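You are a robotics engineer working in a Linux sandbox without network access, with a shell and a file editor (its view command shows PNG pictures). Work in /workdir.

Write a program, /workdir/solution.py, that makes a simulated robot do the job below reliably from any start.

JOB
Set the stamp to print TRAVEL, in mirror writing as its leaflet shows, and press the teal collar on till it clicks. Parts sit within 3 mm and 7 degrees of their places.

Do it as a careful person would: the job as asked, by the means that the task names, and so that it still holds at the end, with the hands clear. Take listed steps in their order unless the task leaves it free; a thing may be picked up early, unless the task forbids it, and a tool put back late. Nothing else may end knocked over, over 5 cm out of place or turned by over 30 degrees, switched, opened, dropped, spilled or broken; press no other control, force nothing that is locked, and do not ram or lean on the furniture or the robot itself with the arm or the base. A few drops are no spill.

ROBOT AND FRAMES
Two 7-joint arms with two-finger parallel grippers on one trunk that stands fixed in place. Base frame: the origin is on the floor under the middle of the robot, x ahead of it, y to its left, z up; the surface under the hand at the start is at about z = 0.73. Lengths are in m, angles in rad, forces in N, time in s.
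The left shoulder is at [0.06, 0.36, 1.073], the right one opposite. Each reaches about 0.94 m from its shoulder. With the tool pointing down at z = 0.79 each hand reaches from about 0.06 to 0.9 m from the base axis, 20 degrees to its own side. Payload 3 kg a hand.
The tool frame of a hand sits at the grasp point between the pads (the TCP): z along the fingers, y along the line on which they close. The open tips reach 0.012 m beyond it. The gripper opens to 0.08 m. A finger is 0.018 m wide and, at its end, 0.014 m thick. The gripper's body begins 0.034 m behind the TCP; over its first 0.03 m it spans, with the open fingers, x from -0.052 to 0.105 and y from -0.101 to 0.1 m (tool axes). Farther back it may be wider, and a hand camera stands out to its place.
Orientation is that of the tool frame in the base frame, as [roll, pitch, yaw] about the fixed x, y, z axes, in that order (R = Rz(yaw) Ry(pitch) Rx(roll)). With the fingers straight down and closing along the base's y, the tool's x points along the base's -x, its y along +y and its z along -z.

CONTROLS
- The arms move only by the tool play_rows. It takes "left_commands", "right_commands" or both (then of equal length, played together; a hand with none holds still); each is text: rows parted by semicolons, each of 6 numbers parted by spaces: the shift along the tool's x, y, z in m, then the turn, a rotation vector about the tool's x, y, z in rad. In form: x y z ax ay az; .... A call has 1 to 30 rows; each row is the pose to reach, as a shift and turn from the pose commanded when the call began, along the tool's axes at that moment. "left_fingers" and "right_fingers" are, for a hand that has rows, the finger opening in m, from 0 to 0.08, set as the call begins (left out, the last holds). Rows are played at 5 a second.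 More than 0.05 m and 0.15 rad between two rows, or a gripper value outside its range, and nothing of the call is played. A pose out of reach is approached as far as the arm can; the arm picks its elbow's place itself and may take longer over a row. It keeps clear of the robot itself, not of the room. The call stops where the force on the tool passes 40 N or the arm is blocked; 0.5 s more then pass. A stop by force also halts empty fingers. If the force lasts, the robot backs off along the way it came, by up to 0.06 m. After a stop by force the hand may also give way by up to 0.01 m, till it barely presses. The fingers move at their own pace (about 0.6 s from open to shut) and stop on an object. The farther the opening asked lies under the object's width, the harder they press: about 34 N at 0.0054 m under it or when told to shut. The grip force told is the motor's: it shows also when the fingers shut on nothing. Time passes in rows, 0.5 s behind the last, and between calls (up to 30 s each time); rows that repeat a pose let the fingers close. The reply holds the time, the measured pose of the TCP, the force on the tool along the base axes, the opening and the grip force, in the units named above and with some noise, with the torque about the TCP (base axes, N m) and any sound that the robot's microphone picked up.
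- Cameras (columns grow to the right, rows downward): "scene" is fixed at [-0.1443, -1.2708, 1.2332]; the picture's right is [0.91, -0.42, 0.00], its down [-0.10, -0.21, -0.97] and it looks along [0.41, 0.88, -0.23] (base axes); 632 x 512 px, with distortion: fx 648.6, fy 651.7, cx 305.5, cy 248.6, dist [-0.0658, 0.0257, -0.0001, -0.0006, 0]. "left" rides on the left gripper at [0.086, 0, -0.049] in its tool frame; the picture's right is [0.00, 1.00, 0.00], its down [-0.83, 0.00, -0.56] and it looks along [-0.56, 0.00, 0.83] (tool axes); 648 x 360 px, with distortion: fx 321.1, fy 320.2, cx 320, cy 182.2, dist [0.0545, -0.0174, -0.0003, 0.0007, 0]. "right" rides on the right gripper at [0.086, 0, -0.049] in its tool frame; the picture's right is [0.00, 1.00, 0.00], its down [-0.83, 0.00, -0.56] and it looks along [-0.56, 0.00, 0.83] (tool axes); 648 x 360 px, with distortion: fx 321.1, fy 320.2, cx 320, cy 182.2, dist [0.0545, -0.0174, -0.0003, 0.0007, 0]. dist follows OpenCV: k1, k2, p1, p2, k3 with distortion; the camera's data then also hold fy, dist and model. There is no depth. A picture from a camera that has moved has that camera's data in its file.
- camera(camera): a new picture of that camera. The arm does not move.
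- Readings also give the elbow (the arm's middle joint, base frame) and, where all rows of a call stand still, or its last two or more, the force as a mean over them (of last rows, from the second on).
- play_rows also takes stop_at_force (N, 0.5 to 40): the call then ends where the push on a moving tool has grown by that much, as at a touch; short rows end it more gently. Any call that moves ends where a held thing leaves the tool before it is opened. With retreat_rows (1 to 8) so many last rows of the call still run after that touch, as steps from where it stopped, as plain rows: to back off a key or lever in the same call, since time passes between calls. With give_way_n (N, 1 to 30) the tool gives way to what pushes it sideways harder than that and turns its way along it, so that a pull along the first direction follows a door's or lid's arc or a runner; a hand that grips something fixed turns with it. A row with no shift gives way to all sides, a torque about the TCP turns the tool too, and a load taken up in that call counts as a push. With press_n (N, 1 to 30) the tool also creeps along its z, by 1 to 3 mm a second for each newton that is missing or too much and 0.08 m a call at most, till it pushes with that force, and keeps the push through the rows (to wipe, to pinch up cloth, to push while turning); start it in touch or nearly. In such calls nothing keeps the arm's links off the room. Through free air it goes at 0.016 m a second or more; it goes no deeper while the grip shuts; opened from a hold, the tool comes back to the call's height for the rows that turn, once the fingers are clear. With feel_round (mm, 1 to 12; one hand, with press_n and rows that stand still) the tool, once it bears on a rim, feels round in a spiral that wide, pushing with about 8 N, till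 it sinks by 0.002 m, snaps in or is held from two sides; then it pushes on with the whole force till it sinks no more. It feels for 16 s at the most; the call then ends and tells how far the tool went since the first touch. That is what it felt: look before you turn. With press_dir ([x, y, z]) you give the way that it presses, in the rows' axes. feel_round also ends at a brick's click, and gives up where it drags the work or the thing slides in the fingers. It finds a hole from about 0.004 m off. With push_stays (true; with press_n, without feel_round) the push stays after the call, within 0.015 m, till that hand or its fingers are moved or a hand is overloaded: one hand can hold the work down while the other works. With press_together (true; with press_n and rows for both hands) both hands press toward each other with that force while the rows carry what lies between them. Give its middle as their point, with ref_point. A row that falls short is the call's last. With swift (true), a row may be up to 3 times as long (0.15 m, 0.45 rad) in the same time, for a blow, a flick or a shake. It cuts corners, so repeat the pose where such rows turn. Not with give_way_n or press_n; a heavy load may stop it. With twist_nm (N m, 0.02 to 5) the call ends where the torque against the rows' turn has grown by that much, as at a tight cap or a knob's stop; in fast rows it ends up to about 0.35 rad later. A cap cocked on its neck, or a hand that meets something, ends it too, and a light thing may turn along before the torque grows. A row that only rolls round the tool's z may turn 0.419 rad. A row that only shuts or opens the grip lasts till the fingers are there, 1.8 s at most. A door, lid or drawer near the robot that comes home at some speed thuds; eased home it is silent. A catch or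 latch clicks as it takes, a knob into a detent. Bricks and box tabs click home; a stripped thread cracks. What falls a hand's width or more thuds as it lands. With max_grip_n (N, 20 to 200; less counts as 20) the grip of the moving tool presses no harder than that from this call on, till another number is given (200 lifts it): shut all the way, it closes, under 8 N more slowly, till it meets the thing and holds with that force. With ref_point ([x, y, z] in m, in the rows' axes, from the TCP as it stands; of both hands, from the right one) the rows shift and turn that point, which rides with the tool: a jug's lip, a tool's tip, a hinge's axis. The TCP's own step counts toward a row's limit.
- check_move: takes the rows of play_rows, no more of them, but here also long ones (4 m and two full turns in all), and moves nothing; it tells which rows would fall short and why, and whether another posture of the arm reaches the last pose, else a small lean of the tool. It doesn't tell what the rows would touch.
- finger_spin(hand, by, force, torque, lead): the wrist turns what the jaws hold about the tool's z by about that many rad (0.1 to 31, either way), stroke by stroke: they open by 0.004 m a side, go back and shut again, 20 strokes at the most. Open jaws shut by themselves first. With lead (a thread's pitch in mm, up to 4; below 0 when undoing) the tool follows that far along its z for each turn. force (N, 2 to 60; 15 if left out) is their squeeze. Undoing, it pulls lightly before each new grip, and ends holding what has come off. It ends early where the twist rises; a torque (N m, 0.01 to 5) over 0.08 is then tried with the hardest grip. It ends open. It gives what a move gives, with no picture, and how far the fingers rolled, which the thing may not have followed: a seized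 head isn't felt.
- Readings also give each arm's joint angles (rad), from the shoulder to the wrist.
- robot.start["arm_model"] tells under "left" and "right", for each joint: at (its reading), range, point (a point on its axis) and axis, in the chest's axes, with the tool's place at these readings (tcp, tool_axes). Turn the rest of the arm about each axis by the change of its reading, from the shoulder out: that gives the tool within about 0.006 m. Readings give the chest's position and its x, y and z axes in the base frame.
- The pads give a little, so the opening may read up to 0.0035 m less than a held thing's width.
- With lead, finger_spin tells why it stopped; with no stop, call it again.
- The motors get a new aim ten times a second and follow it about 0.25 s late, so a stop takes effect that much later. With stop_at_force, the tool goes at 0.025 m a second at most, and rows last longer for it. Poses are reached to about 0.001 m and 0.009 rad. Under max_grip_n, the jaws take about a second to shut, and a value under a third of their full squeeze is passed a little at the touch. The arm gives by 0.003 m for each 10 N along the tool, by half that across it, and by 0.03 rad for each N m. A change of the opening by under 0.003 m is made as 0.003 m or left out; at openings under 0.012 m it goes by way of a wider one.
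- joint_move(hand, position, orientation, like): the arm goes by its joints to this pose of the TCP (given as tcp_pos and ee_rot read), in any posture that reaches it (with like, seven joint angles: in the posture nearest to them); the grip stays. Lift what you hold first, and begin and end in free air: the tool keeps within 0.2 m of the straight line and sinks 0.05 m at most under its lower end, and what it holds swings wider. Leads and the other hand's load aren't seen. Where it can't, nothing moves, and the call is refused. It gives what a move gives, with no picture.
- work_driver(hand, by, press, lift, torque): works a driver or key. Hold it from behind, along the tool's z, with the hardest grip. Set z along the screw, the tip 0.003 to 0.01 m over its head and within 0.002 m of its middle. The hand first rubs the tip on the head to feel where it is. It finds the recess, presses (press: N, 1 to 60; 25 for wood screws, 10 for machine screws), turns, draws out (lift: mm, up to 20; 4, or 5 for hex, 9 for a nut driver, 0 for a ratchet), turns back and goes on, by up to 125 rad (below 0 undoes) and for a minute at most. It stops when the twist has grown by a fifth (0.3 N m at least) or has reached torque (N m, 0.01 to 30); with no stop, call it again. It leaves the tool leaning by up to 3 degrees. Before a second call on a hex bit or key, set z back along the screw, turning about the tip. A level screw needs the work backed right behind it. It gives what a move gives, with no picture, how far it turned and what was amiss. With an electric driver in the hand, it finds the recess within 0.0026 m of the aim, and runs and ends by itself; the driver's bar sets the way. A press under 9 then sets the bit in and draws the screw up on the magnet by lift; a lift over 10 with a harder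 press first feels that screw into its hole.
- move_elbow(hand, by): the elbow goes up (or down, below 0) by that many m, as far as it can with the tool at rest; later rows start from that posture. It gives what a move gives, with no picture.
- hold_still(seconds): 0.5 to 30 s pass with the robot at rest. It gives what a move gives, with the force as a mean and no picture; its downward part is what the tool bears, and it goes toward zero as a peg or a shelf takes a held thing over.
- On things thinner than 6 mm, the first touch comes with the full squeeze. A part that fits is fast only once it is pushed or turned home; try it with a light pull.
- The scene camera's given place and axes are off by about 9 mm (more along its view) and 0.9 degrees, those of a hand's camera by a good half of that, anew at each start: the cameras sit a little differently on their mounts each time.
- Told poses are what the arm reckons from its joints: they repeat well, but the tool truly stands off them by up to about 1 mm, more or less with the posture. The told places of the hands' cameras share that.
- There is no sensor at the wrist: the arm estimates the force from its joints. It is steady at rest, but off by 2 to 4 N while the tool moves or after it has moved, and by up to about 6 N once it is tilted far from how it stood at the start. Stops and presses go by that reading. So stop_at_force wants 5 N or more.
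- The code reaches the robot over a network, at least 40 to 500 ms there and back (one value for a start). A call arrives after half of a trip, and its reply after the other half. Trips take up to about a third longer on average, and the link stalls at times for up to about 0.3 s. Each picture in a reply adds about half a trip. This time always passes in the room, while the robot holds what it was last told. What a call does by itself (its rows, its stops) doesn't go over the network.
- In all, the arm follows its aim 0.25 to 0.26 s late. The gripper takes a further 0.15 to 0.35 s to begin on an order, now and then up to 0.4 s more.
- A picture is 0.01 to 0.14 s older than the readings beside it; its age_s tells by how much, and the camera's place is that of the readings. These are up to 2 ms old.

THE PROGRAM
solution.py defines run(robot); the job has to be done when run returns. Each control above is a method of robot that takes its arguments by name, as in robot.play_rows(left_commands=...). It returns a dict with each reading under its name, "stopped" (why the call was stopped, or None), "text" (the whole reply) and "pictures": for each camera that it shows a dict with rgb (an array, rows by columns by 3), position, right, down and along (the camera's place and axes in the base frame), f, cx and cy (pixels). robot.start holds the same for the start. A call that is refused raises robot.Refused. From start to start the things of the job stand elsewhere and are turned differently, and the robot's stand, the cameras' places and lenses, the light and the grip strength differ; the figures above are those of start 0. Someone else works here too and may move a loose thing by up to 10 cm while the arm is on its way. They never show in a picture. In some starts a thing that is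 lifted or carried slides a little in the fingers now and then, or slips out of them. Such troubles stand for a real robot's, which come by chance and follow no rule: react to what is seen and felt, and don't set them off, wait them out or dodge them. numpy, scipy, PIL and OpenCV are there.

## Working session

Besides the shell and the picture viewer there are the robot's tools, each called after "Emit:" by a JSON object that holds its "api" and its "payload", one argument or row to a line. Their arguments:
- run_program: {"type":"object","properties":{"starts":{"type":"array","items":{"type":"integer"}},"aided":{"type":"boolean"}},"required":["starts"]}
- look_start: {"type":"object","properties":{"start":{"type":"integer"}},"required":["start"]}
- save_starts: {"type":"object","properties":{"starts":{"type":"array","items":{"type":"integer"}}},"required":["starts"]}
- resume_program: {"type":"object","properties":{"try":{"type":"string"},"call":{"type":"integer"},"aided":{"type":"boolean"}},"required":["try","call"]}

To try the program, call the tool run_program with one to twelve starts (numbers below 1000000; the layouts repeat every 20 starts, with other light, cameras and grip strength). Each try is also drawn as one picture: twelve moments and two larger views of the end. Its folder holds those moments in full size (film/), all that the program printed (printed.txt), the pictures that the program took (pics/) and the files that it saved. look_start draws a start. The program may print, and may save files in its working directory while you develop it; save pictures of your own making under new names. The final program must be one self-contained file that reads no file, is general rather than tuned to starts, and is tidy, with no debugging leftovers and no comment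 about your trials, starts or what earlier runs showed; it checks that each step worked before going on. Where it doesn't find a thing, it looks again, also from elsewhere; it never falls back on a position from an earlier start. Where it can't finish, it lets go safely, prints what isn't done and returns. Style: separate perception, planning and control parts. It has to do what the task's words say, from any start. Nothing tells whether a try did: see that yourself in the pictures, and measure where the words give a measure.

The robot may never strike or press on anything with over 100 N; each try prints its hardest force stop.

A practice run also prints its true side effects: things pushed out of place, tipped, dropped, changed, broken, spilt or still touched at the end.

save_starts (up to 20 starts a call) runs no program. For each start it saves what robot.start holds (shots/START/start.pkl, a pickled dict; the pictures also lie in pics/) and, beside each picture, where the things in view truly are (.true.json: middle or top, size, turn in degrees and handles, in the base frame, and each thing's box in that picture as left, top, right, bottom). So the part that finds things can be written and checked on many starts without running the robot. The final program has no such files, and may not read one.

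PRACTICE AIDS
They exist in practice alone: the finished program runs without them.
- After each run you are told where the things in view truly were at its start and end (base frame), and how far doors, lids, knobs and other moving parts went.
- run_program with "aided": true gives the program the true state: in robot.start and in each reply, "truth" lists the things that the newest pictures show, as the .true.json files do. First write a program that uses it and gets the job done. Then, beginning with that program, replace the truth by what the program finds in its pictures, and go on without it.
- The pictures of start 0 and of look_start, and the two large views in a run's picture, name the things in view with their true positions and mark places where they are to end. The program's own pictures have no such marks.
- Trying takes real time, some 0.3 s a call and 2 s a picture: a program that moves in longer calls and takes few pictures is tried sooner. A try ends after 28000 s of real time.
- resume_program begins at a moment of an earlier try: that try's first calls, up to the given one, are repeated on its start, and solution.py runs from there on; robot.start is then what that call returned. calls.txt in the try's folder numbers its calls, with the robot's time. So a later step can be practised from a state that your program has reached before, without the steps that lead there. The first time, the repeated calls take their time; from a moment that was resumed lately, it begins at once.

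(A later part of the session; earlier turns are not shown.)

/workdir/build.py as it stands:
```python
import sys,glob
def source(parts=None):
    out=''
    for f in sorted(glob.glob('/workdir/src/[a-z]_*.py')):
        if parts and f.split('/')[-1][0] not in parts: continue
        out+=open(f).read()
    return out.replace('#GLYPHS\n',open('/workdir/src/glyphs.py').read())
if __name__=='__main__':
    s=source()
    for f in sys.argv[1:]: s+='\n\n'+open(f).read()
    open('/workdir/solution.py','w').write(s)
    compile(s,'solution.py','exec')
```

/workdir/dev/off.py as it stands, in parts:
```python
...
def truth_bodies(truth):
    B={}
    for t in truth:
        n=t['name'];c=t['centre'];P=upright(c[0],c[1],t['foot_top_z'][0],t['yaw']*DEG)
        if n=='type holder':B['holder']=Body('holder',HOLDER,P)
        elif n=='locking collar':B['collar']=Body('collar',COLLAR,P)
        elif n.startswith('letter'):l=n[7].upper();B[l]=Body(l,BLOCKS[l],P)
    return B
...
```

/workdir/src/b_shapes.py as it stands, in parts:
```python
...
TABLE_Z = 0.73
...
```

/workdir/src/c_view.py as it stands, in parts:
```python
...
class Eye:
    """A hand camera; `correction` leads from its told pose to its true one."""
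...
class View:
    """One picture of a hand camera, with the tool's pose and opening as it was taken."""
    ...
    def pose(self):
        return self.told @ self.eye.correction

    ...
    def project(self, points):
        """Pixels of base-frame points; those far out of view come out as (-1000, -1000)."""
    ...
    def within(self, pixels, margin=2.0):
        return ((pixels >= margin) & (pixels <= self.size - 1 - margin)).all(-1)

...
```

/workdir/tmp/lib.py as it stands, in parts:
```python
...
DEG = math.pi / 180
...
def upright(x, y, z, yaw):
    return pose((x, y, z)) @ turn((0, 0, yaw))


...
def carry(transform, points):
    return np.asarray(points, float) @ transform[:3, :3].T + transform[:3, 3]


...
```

Emit:
{"api": "run_program", "payload": {
  "starts": [102,103,105,107,108,109,110,112,113,116,117,119],
  "aided": true
}}

```text
start 102: the program ran to its end; ended at 73 s after 47 calls; force stops 0; side effects: none; picture: runs/007_start102/film.png
truly, at the start (base frame, m): type holder middle [0.509, 0.192, 0.743], turned 44.0 degrees; letter l block middle [0.383, 0.249, 0.744], turned 105.0 degrees; letter e block middle [0.504, 0.076, 0.744], turned 44.0 degrees; letter v block middle [0.282, 0.016, 0.744], turned 132.0 degrees; letter a block middle [0.618, 0.102, 0.744], turned -57.0 degrees; letter r block middle [0.397, 0.121, 0.744], turned 2.0 degrees; letter t block middle [0.697, 0.346, 0.744], turned 154.0 degrees; locking collar middle [0.418, -0.13, 0.734], turned -82.0 degrees; letter s block middle [0.502, 0.415, 0.744], turned -85.0 degrees; letter o block middle [0.552, -0.14, 0.744], turned -96.0 degrees; tape hub middle [0.484, -0.303, 0.757], turned -90.0 degrees; stamp leaflet middle [0.757, 0.094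, 0.863], turned -88.0 degrees; tape hub middle [0.4, -0.303, 0.757], turned -90.0 degrees; hub block middle [0.442, -0.345, 0.739], turned -90.0 degrees
truly, at the end (base frame, m): type holder middle [0.509, 0.192, 0.743], turned 44.0 degrees; letter l block middle [0.383, 0.249, 0.744], turned 105.0 degrees; letter e block middle [0.504, 0.076, 0.744], turned 44.0 degrees; letter v block middle [0.282, 0.016, 0.744], turned 132.0 degrees; letter a block middle [0.618, 0.102, 0.744], turned -57.0 degrees; letter r block middle [0.397, 0.121, 0.744], turned 2.0 degrees; locking collar middle [0.418, -0.13, 0.734], turned -82.0 degrees; letter o block middle [0.552, -0.14, 0.744], turned -96.0 degrees; letter s block middle [0.502, 0.415, 0.744], turned -85.0 degrees; tape hub middle [0.4, -0.387, 0.757], turned -90.0 degrees; stamp leaflet middle [0.757, 0.094, 0.863], turned -88.0 degrees; tape hub middle [0.484, -0.387, 0.757], turned -90.0 degrees; tape hub middle [0.4, -0.303, 0.757], turned -90.0 degrees; hub block middle [0.442, -0.345, 0.739], turned -90.0 degrees; tape hub middle [0.484, -0.303, 0.757], turned -90.0 degrees

start 103: the program ran to its end; ended at 83 s after 47 calls; force stops 0; side effects: none; picture: runs/007_start103/film.png
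truly, at the start (base frame, m): type holder middle [0.508, -0.035, 0.743], turned 156.0 degrees; letter l block middle [0.535, 0.104, 0.744], turned 36.0 degrees; letter e block middle [0.349, 0.096, 0.744], turned 142.0 degrees; letter v block middle [0.327, -0.31, 0.744], turned 86.0 degrees; letter a block middle [0.55, -0.119, 0.744], turned -45.0 degrees; letter r block middle [0.645, -0.229, 0.744], turned 146.0 degrees; letter t block middle [0.468, 0.114, 0.744], turned -99.0 degrees; locking collar middle [0.395, -0.192, 0.734], turned -29.0 degrees; letter s block middle [0.552, 0.215, 0.744], turned -85.0 degrees; stamp leaflet middle [0.78, 0.047, 0.863], turned -104.0 degrees; letter o block middle [0.602, -0.34, 0.744], turned -96.0 degrees; tape hub middle [0.534, -0.503, 0.757], turned -90.0 degrees; tape hub middle [0.45, -0.503, 0.757], turned -90.0 degrees
truly, at the end (base frame, m): type holder middle [0.508, -0.035, 0.743], turned 156.0 degrees; letter l block middle [0.535, 0.104, 0.744], turned 36.0 degrees; letter e block middle [0.349, 0.096, 0.744], turned 142.0 degrees; letter v block middle [0.327, -0.31, 0.744], turned 86.0 degrees; letter a block middle [0.55, -0.119, 0.744], turned -45.0 degrees; letter r block middle [0.645, -0.229, 0.744], turned 146.0 degrees; letter t block middle [0.468, 0.114, 0.744], turned -99.0 degrees; locking collar middle [0.395, -0.192, 0.734], turned -29.0 degrees; letter o block middle [0.602, -0.34, 0.744], turned -96.0 degrees; tape hub middle [0.45, -0.503, 0.757], turned -90.0 degrees; tape hub middle [0.534, -0.503, 0.757], turned -90.0 degrees; hub block middle [0.492, -0.545, 0.739], turned -90.0 degrees; tape hub middle [0.45, -0.587, 0.757], turned -90.0 degrees; tape hub middle [0.534, -0.587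, 0.757], turned -90.0 degrees; letter s block middle [0.552, 0.215, 0.744], turned -85.0 degrees; stamp leaflet middle [0.78, 0.047, 0.863], turned -104.0 degrees

start 105: the program ran to its end; ended at 75 s after 43 calls; force stops 0; side effects: none; picture: runs/007_start105/film.png
truly, at the start (base frame, m): type holder middle [0.417, 0.039, 0.743], turned -63.0 degrees; letter l block middle [0.458, 0.27, 0.744], turned 114.0 degrees; letter e block middle [0.606, 0.319, 0.744], turned -171.0 degrees; letter v block middle [0.565, -0.068, 0.744], turned -175.0 degrees; letter a block middle [0.568, 0.027, 0.744], turned -31.0 degrees; letter r block middle [0.551, 0.147, 0.744], turned -117.0 degrees; letter t block middle [0.678, 0.286, 0.744], turned -75.0 degrees; locking collar middle [0.372, -0.201, 0.734], turned -179.0 degrees; letter s block middle [0.502, 0.315, 0.744], turned -85.0 degrees; letter o block middle [0.552, -0.24, 0.744], turned -96.0 degrees; stamp leaflet middle [0.776, 0.011, 0.863], turned -94.0 degrees; tape hub middle [0.484, -0.403, 0.757], turned -90.0 degrees; tape hub middle [0.4, -0.403, 0.757], turned -90.0 degrees
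truly, at the end (base frame, m): type holder middle [0.417, 0.039, 0.743], turned -63.0 degrees; letter l block middle [0.458, 0.27, 0.744], turned 114.0 degrees; letter e block middle [0.606, 0.319, 0.744], turned -171.0 degrees; letter v block middle [0.565, -0.068, 0.744], turned -175.0 degrees; letter a block middle [0.568, 0.027, 0.744], turned -31.0 degrees; letter r block middle [0.551, 0.147, 0.744], turned -117.0 degrees; letter t block middle [0.678, 0.286, 0.744], turned -75.0 degrees; locking collar middle [0.372, -0.201, 0.734], turned -179.0 degrees; letter s block middle [0.502, 0.315, 0.744], turned -85.0 degrees; tape hub middle [0.4, -0.487, 0.757], turned -90.0 degrees; tape hub middle [0.4, -0.403, 0.757], turned -90.0 degrees; tape hub middle [0.484, -0.487, 0.757], turned -90.0 degrees; hub block middle [0.442, -0.445, 0.739], turned -90.0 degrees; tape hub middle [0.484, -0.403, 0.757], turned -90.0 degrees; stamp leaflet middle [0.776, 0.011, 0.863], turned -94.0 degrees

start 107: the program ran to its end; ended at 89 s after 47 calls; force stops 0; side effects: none; picture: runs/007_start107/film.png
truly, at the start (base frame, m): type holder middle [0.438, 0.046, 0.743], turned -130.0 degrees; letter l block middle [0.52, 0.224, 0.744], turned -146.0 degrees; letter e block middle [0.461, 0.19, 0.744], turned -67.0 degrees; letter v block middle [0.447, -0.053, 0.744], turned 121.0 degrees; letter a block middle [0.396, 0.232, 0.744], turned -136.0 degrees; letter r block middle [0.404, 0.175, 0.744], turned -13.0 degrees; letter t block middle [0.387, 0.388, 0.744], turned -102.0 degrees; locking collar middle [0.379, -0.152, 0.734], turned 126.0 degrees; letter s block middle [0.502, 0.415, 0.744], turned -85.0 degrees; letter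 o block middle [0.552, -0.14, 0.744], turned -96.0 degrees; stamp leaflet middle [0.721, 0.218, 0.863], turned -98.0 degrees; tape hub middle [0.484, -0.303, 0.757], turned -90.0 degrees; tape hub middle [0.4, -0.303, 0.757], turned -90.0 degrees; hub block middle [0.442, -0.345, 0.739], turned -90.0 degrees; tape hub middle [0.484, -0.387, 0.757], turned -90.0 degrees
truly, at the end (base frame, m): type holder middle [0.438, 0.046, 0.743], turned -130.0 degrees; letter l block middle [0.52, 0.224, 0.744], turned -146.0 degrees; letter e block middle [0.461, 0.19, 0.744], turned -67.0 degrees; letter v block middle [0.447, -0.053, 0.744], turned 121.0 degrees; letter a block middle [0.396, 0.232, 0.744], turned -136.0 degrees; letter r block middle [0.404, 0.175, 0.744], turned -13.0 degrees; locking collar middle [0.379, -0.152, 0.734], turned 126.0 degrees; letter s block middle [0.502, 0.415, 0.744], turned -85.0 degrees; stamp leaflet middle [0.721, 0.218, 0.863], turned -98.0 degrees; tape hub middle [0.4, -0.387, 0.757], turned -90.0 degrees; tape hub middle [0.484, -0.387, 0.757], turned -90.0 degrees; letter o block middle [0.552, -0.14, 0.744], turned -96.0 degrees; tape hub middle [0.4, -0.303, 0.757], turned -90.0 degrees; hub block middle [0.442, -0.345, 0.739], turned -90.0 degrees; tape hub middle [0.484, -0.303, 0.757], turned -90.0 degrees

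start 108: the program ran to its end; ended at 72 s after 43 calls; force stops 0; side effects: none; picture: runs/007_start108/film.png
truly, at the start (base frame, m): type holder middle [0.462, 0.134, 0.743], turned -60.0 degrees; letter l block middle [0.435, 0.258, 0.744], turned -54.0 degrees; letter e block middle [0.612, 0.253, 0.744], turned -112.0 degrees; letter v block middle [0.615, 0.199, 0.744], turned 69.0 degrees; letter a block middle [0.629, -0.053, 0.744], turned 112.0 degrees; letter r block middle [0.569, 0.151, 0.744], turned 142.0 degrees; letter t block middle [0.719, 0.326, 0.744], turned 8.0 degrees; locking collar middle [0.438, -0.126, 0.734], turned -117.0 degrees; letter s block middle [0.552, 0.315, 0.744], turned -85.0 degrees; stamp leaflet middle [0.823, 0.042, 0.863], turned -85.0 degrees; letter o block middle [0.602, -0.24, 0.744], turned -96.0 degrees
truly, at the end (base frame, m): type holder middle [0.462, 0.134, 0.743], turned -60.0 degrees; letter e block middle [0.612, 0.253, 0.744], turned -112.0 degrees; letter v block middle [0.615, 0.199, 0.744], turned 69.0 degrees; letter a block middle [0.629, -0.053, 0.744], turned 112.0 degrees; letter t block middle [0.719, 0.326, 0.744], turned 8.0 degrees; locking collar middle [0.438, -0.126, 0.734], turned -117.0 degrees; letter o block middle [0.602, -0.24, 0.744], turned -96.0 degrees; tape hub middle [0.45, -0.403, 0.757], turned -90.0 degrees; tape hub middle [0.534, -0.403, 0.757], turned -90.0 degrees; tape hub middle [0.45, -0.487, 0.757], turned -90.0 degrees; hub block middle [0.492, -0.445, 0.739], turned -90.0 degrees; tape hub middle [0.534, -0.487, 0.757], turned -90.0 degrees; stamp leaflet middle [0.823, 0.042, 0.863], turned -85.0 degrees

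start 109: the program ran to its end; ended at 84 s after 47 calls; force stops 0; side effects: none; picture: runs/007_start109/film.png
truly, at the start (base frame, m): type holder middle [0.464, -0.201, 0.743], turned -99.0 degrees; letter l block middle [0.598, 0.292, 0.744], turned 29.0 degrees; letter e block middle [0.679, 0.318, 0.744], turned 38.0 degrees; letter v block middle [0.433, -0.098, 0.744], turned 175.0 degrees; letter a block middle [0.423, -0.025, 0.744], turned 36.0 degrees; letter r block middle [0.37, 0.049, 0.744], turned 178.0 degrees; letter t block middle [0.415, 0.127, 0.744], turned 32.0 degrees; locking collar middle [0.525, 0.185, 0.734], turned 66.0 degrees; letter o block middle [0.552, -0.24, 0.744], turned -96.0 degrees; tape hub middle [0.484, -0.403, 0.757], turned -90.0 degrees; tape hub middle [0.4, -0.403, 0.757], turned -90.0 degrees; letter s block middle [0.502, 0.315, 0.744], turned -85.0 degrees; hub block middle [0.442, -0.445, 0.739], turned -90.0 degrees; tape hub middle [0.484, -0.487, 0.757], turned -90.0 degrees; stamp leaflet middle [0.762, 0.026, 0.863], turned -103.0 degrees
truly, at the end (base frame, m): type holder middle [0.464, -0.201, 0.743], turned -99.0 degrees; letter l block middle [0.598, 0.292, 0.744], turned 29.0 degrees; letter e block middle [0.679, 0.318, 0.744], turned 38.0 degrees; letter v block middle [0.433, -0.098, 0.744], turned 175.0 degrees; letter a block middle [0.423, -0.025, 0.744], turned 36.0 degrees; letter r block middle [0.37, 0.049, 0.744], turned 178.0 degrees; letter t block middle [0.415, 0.127, 0.744], turned 32.0 degrees; locking collar middle [0.525, 0.185, 0.734], turned 66.0 degrees; letter s block middle [0.502, 0.315, 0.744], turned -85.0 degrees; stamp leaflet middle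 [0.762, 0.026, 0.863], turned -103.0 degrees; letter o block middle [0.552, -0.24, 0.744], turned -96.0 degrees

start 110: the program ran to its end; ended at 73 s after 43 calls; force stops 0; side effects: none; picture: runs/007_start110/film.png
truly, at the start (base frame, m): type holder middle [0.454, -0.071, 0.743], turned 7.0 degrees; letter l block middle [0.537, 0.153, 0.744], turned -104.0 degrees; letter e block middle [0.459, 0.198, 0.744], turned -28.0 degrees; letter v block middle [0.565, 0.097, 0.744], turned 148.0 degrees; letter a block middle [0.306, 0.253, 0.744], turned -127.0 degrees; letter r block middle [0.334, 0.149, 0.744], turned 84.0 degrees; letter t block middle [0.623, 0.445, 0.744], turned -40.0 degrees; locking collar middle [0.433, 0.067, 0.734], turned -169.0 degrees; letter s block middle [0.502, 0.415, 0.744], turned -85.0 degrees; stamp leaflet middle [0.713, 0.154, 0.863], turned -89.0 degrees; letter o block middle [0.552, -0.14, 0.744], turned -96.0 degrees; tape hub middle [0.484, -0.303, 0.757], turned -90.0 degrees; tape hub middle [0.4, -0.303, 0.757], turned -90.0 degrees; hub block middle [0.442, -0.345, 0.739], turned -90.0 degrees
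truly, at the end (base frame, m): type holder middle [0.454, -0.071, 0.743], turned 7.0 degrees; letter l block middle [0.537, 0.153, 0.744], turned -104.0 degrees; letter e block middle [0.459, 0.198, 0.744], turned -28.0 degrees; letter v block middle [0.565, 0.097, 0.744], turned 148.0 degrees; letter a block middle [0.306, 0.253, 0.744], turned -127.0 degrees; letter r block middle [0.334, 0.149, 0.744], turned 84.0 degrees; locking collar middle [0.433, 0.067, 0.734], turned -169.0 degrees; letter o block middle [0.552, -0.14, 0.744], turned -96.0 degrees; stamp leaflet middle [0.713, 0.154, 0.863], turned -89.0 degrees; tape hub middle [0.4, -0.303, 0.757], turned -90.0 degrees; tape hub middle [0.484, -0.303, 0.757], turned -90.0 degrees; hub block middle [0.442, -0.345, 0.739], turned -90.0 degrees

start 112: the program ran to its end; ended at 81 s after 45 calls; force stops 0; side effects: none; picture: runs/007_start112/film.png
truly, at the start (base frame, m): type holder middle [0.611, 0.251, 0.743], turned 95.0 degrees; letter l block middle [0.429, 0.219, 0.744], turned -115.0 degrees; letter e block middle [0.633, 0.373, 0.744], turned -115.0 degrees; letter v block middle [0.648, 0.146, 0.744], turned 153.0 degrees; letter a block middle [0.609, 0.059, 0.744], turned -52.0 degrees; letter r block middle [0.545, 0.24, 0.744], turned 83.0 degrees; letter t block middle [0.502, 0.275, 0.744], turned 157.0 degrees; locking collar middle [0.449, 0.003, 0.734], turned 101.0 degrees; letter o block middle [0.602, -0.14, 0.744], turned -96.0 degrees; letter s block middle [0.552, 0.415, 0.744], turned -85.0 degrees; stamp leaflet middle [0.82, 0.124, 0.863], turned -100.0 degrees; tape hub middle [0.534, -0.303, 0.757], turned -90.0 degrees; hub block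 middle [0.492, -0.345, 0.739], turned -90.0 degrees
truly, at the end (base frame, m): type holder middle [0.611, 0.251, 0.743], turned 95.0 degrees; letter e block middle [0.633, 0.373, 0.744], turned -115.0 degrees; locking collar middle [0.449, 0.003, 0.734], turned 101.0 degrees; letter o block middle [0.602, -0.14, 0.744], turned -96.0 degrees; tape hub middle [0.45, -0.303, 0.757], turned -90.0 degrees; tape hub middle [0.534, -0.303, 0.757], turned -90.0 degrees; tape hub middle [0.45, -0.387, 0.757], turned -90.0 degrees; hub block middle [0.492, -0.345, 0.739], turned -90.0 degrees; tape hub middle [0.534, -0.387, 0.757], turned -90.0 degrees; stamp leaflet middle [0.82, 0.124, 0.863], turned -100.0 degrees

start 113: the program ran to its end; ended at 69 s after 43 calls; force stops 0; side effects: none; picture: runs/007_start113/film.png
truly, at the start (base frame, m): type holder middle [0.476, 0.156, 0.743], turned -94.0 degrees; letter l block middle [0.402, 0.262, 0.744], turned -3.0 degrees; letter e block middle [0.591, 0.255, 0.744], turned -172.0 degrees; letter v block middle [0.62, 0.181, 0.744], turned 87.0 degrees; letter a block middle [0.553, 0.152, 0.744], turned 137.0 degrees; letter r block middle [0.482, 0.044, 0.744], turned -97.0 degrees; letter t block middle [0.546, 0.234, 0.744], turned -101.0 degrees; locking collar middle [0.566, -0.011, 0.734], turned 71.0 degrees; letter s block middle [0.552, 0.415, 0.744], turned -85.0 degrees; letter o block middle [0.602, -0.14, 0.744], turned -96.0 degrees; tape hub middle [0.45, -0.303, 0.757], turned -90.0 degrees; tape hub middle [0.534, -0.303, 0.757], turned -90.0 degrees; hub block middle [0.492, -0.345, 0.739], turned -90.0 degrees
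truly, at the end (base frame, m): type holder middle [0.476, 0.156, 0.743], turned -94.0 degrees; letter l block middle [0.402, 0.262, 0.744], turned -3.0 degrees; letter e block middle [0.591, 0.255, 0.744], turned -172.0 degrees; letter v block middle [0.62, 0.181, 0.744], turned 87.0 degrees; letter a block middle [0.553, 0.152, 0.744], turned 137.0 degrees; letter r block middle [0.482, 0.044, 0.744], turned -97.0 degrees; letter t block middle [0.546, 0.234, 0.744], turned -101.0 degrees; locking collar middle [0.566, -0.011, 0.734], turned 71.0 degrees; letter o block middle [0.602, -0.14, 0.744], turned -96.0 degrees; tape hub middle [0.45, -0.387, 0.757], turned -90.0 degrees; stamp leaflet middle [0.799, 0.205, 0.863], turned -80.0 degrees; tape hub middle [0.45, -0.303, 0.757], turned -90.0 degrees; tape hub middle [0.534, -0.303, 0.757], turned -90.0 degrees; tape hub middle [0.534, -0.387, 0.757], turned -90.0 degrees; hub block middle [0.492, -0.345, 0.739], turned -90.0 degrees

start 116: the program ran to its end; ended at 75 s after 45 calls; force stops 0; side effects: none; picture: runs/007_start116/film.png
truly, at the start (base frame, m): type holder middle [0.556, 0.009, 0.743], turned 112.0 degrees; letter l block middle [0.567, -0.111, 0.744], turned -89.0 degrees; letter e block middle [0.531, 0.255, 0.744], turned -171.0 degrees; letter v block middle [0.499, -0.106, 0.744], turned 80.0 degrees; letter a block middle [0.456, -0.037, 0.744], turned 12.0 degrees; letter r block middle [0.422, -0.356, 0.744], turned -12.0 degrees; letter t block middle [0.633, -0.172, 0.744], turned 21.0 degrees; locking collar middle [0.388, -0.076, 0.734], turned -74.0 degrees; letter o block middle [0.602, -0.34, 0.744], turned -96.0 degrees; letter s block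 middle [0.552, 0.215, 0.744], turned -85.0 degrees; tape hub middle [0.534, -0.503, 0.757], turned -90.0 degrees; tape hub middle [0.45, -0.503, 0.757], turned -90.0 degrees; stamp leaflet middle [0.792, -0.074, 0.863], turned -96.0 degrees; hub block middle [0.492, -0.545, 0.739], turned -90.0 degrees; tape hub middle [0.534, -0.587, 0.757], turned -90.0 degrees
truly, at the end (base frame, m): type holder middle [0.556, 0.009, 0.743], turned 112.0 degrees; letter l block middle [0.567, -0.111, 0.744], turned -89.0 degrees; letter e block middle [0.531, 0.255, 0.744], turned -171.0 degrees; letter v block middle [0.499, -0.106, 0.744], turned 80.0 degrees; letter a block middle [0.456, -0.037, 0.744], turned 12.0 degrees; letter r block middle [0.422, -0.356, 0.744], turned -12.0 degrees; letter t block middle [0.633, -0.172, 0.744], turned 21.0 degrees; locking collar middle [0.388, -0.076, 0.734], turned -74.0 degrees; tape hub middle [0.45, -0.503, 0.757], turned -90.0 degrees; tape hub middle [0.45, -0.587, 0.757], turned -90.0 degrees; letter s block middle [0.552, 0.215, 0.744], turned -85.0 degrees; letter o block middle [0.602, -0.34, 0.744], turned -96.0 degrees; hub block middle [0.492, -0.545, 0.739], turned -90.0 degrees; tape hub middle [0.534, -0.503, 0.757], turned -90.0 degrees; tape hub middle [0.534, -0.587, 0.757], turned -90.0 degrees; stamp leaflet middle [0.792, -0.074, 0.863], turned -96.0 degrees

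start 117: the program ran to its end; ended at 81 s after 47 calls; force stops 0; side effects: none; picture: runs/007_start117/film.png
truly, at the start (base frame, m): type holder middle [0.537, -0.097, 0.743], turned -141.0 degrees; letter l block middle [0.346, 0.126, 0.744], turned -32.0 degrees; letter e block middle [0.564, 0.149, 0.744], turned -152.0 degrees; letter v block middle [0.652, -0.306, 0.744], turned -6.0 degrees; letter a block middle [0.411, -0.029, 0.744], turned 93.0 degrees; letter r block middle [0.513, 0.087, 0.744], turned 94.0 degrees; letter t block middle [0.455, 0.038, 0.744], turned 36.0 degrees; locking collar middle [0.346, -0.209, 0.734], turned -133.0 degrees; letter s block middle [0.502, 0.265, 0.744], turned -85.0 degrees; stamp leaflet middle [0.725, 0.071, 0.863], turned -91.0 degrees; letter o block middle [0.552, -0.29, 0.744], turned -96.0 degrees; tape hub middle [0.484, -0.453, 0.757], turned -90.0 degrees
truly, at the end (base frame, m): type holder middle [0.537, -0.097, 0.743], turned -141.0 degrees; letter l block middle [0.346, 0.126, 0.744], turned -32.0 degrees; letter e block middle [0.564, 0.149, 0.744], turned -152.0 degrees; letter v block middle [0.652, -0.306, 0.744], turned -6.0 degrees; letter a block middle [0.411, -0.029, 0.744], turned 93.0 degrees; letter r block middle [0.513, 0.087, 0.744], turned 94.0 degrees; letter t block middle [0.455, 0.038, 0.744], turned 36.0 degrees; locking collar middle [0.346, -0.209, 0.734], turned -133.0 degrees; letter s block middle [0.502, 0.265, 0.744], turned -85.0 degrees; stamp leaflet middle [0.725, 0.071, 0.863], turned -91.0 degrees; letter o block middle [0.552, -0.29, 0.744], turned -96.0 degrees

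start 119: the program ran to its end; ended at 96 s after 47 calls; force stops 0; side effects: none; picture: runs/007_start119/film.png
truly, at the start (base frame, m): type holder middle [0.417, 0.06, 0.743], turned -13.0 degrees; letter l block middle [0.299, 0.029, 0.744], turned 158.0 degrees; letter e block middle [0.464, -0.078, 0.744], turned -72.0 degrees; letter v block middle [0.46, 0.243, 0.744], turned -63.0 degrees; letter a block middle [0.302, 0.114, 0.744], turned 56.0 degrees; letter r block middle [0.55, 0.002, 0.744], turned 41.0 degrees; letter t block middle [0.528, 0.207, 0.744], turned 141.0 degrees; locking collar middle [0.379, -0.171, 0.734], turned 28.0 degrees; letter s block middle [0.502, 0.315, 0.744], turned -85.0 degrees; letter o block middle [0.552, -0.24, 0.744], turned -96.0 degrees; stamp leaflet middle [0.694, 0.02, 0.863], turned -92.0 degrees; tape hub middle [0.484, -0.403, 0.757], turned -90.0 degrees; tape hub middle [0.4, -0.403, 0.757], turned -90.0 degrees; hub block middle [0.442, -0.445, 0.739], turned -90.0 degrees; tape hub middle [0.484, -0.487, 0.757], turned -90.0 degrees
truly, at the end (base frame, m): type holder middle [0.417, 0.06, 0.743], turned -13.0 degrees; letter l block middle [0.299, 0.029, 0.744], turned 158.0 degrees; letter e block middle [0.464, -0.078, 0.744], turned -72.0 degrees; letter v block middle [0.46, 0.243, 0.744], turned -63.0 degrees; letter a block middle [0.302, 0.114, 0.744], turned 56.0 degrees; letter r block middle [0.55, 0.002, 0.744], turned 41.0 degrees; letter t block middle [0.528, 0.207, 0.744], turned 141.0 degrees; locking collar middle [0.379, -0.171, 0.734], turned 28.0 degrees; letter s block middle [0.502, 0.315, 0.744], turned -85.0 degrees; tape hub middle [0.4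, -0.487, 0.757], turned -90.0 degrees; tape hub middle [0.4, -0.403, 0.757], turned -90.0 degrees; tape hub middle [0.484, -0.487, 0.757], turned -90.0 degrees; hub block middle [0.442, -0.445, 0.739], turned -90.0 degrees; tape hub middle [0.484, -0.403, 0.757], turned -90.0 degrees; stamp leaflet middle [0.694, 0.02, 0.863], turned -92.0 degrees; letter o block middle [0.552, -0.24, 0.744], turned -96.0 degrees
```

```bash
cd /workdir && cat >> dev/off.py <<'EOF'
def load(run):
    L=pickle.load(open(run+'/log.pkl','rb'))
    eyes={'left':Eye(),'right':Eye()}
    V=[View(e[1],eyes[e[0]],e[2],e[3]) for e in L]
    B={};leaf=None
    for e in L:
        B.update(truth_bodies(e[4] or []))
        for t in e[4] or []:
            if t['name']=='stamp leaflet':
                a=t['yaw']*DEG+math.pi/2;leaf=upright(t['centre'][0],t['centre'][1],TABLE_Z,a)@pose((-.1015,0,0))
    return V,B,leaf,eyes,L
RUNS=sorted(glob.glob('/workdir/runs/00[67]_*'))
EOF
cat > dev/t3.py <<'EOF'
from off import *
rows=[]
for run in RUNS:
    V,B,leaf,eyes,L=load(run)
    pk=[];wd=[];tl=[];gr=[]
    for v in V:
        r,g,b=np.moveaxis(np.log(v.colours+10),-1,0);red=r-2*g+b
        for n,bd in B.items():
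            if len(n)==1:
                p=v.project(carry(bd.pose,(0,0,.027)))
                if v.within(p,25) and p[1]<260:
                    x,y=p.astype(int);w=red[y-20:y+20,x-20:x+20];pk.append(w.max());wd.append(np.percentile((r-b)[y-20:y+20,x-20:x+20][w<.1],97))
            if n=='collar':
                p=v.project(carry(bd.pose,(0,0,.008)))
                if v.within(p,45) and p[1]<260:
                    x,y=p.astype(int);tl.append(np.percentile((g-r)[y-40:y+40,x-40:x+40],95))
        gr.append([np.median(red),np.median(r-b),np.median(g-r),np.median(v.colours)])
    print(run[-3:],'red',np.percentile(pk,[0,10,50]),'wood',np.percentile(wd,[0,50]),'teal',np.percentile(tl,[0,50]),'grey',np.median(gr,0))
EOF
cd dev && python3 t3.py
```

```text
100 red [0.62 0.76 0.84] wood [0.57 0.72] teal [0.67 0.68] grey [ -0.04   0.12  -0.04 117.14]
101 red [0.56 0.76 0.91] wood [0.6  0.71] teal [0.57 0.68] grey [ -0.05   0.07  -0.01 100.66]
102 red [0.55 0.71 0.86] wood [0.52 0.64] teal [0.69 0.77] grey [ -0.05   0.05   0.   118.79]
103 red [0.5  0.69 0.86] wood [0.56 0.8 ] teal [0.34 0.69] grey [ -0.01   0.19  -0.09 102.77]
105 red [0.56 0.7  0.82] wood [0.6  0.78] teal [0.57 0.69] grey [ -0.06   0.16  -0.05 126.24]
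107 red [0.5  0.79 0.89] wood [0.62 0.83] teal [0.44 0.7 ] grey [ -0.01   0.19  -0.09 110.88]
108 red [0.42 0.65 0.87] wood [0.44 0.6 ] teal [0.51 0.77] grey [ -0.03   0.     0.01 112.69]
109 red [0.63 0.75 0.92] wood [0.56 0.72] teal [0.68 0.84] grey [ -0.03   0.11  -0.04 124.79]
110 red [0.4  0.57 0.77] wood [0.62 0.77] teal [0.61 0.72] grey [ -0.06   0.15  -0.05 135.07]
112 red [0.38 0.62 0.85] wood [0.53 0.72] teal [0.59 0.65] grey [ -0.02   0.12  -0.05 143.45]
113 red [0.48 0.72 0.85] wood [0.5  0.78] teal [0.63 0.76] grey [ -0.04   0.14  -0.05 116.36]
116 red [0.66 0.76 0.94] wood [0.49 0.59] teal [0.56 0.73] grey [  0.03   0.04  -0.04 123.95]
117 red [0.63 0.68 0.8 ] wood [0.57 0.75] teal [0.54 0.7 ] grey [ -0.05   0.14  -0.05 145.54]
119 red [0.6  0.77 0.89] wood [0.48 0.62] teal [0.5  0.64] grey [  0.01   0.06  -0.03 136.91]
```

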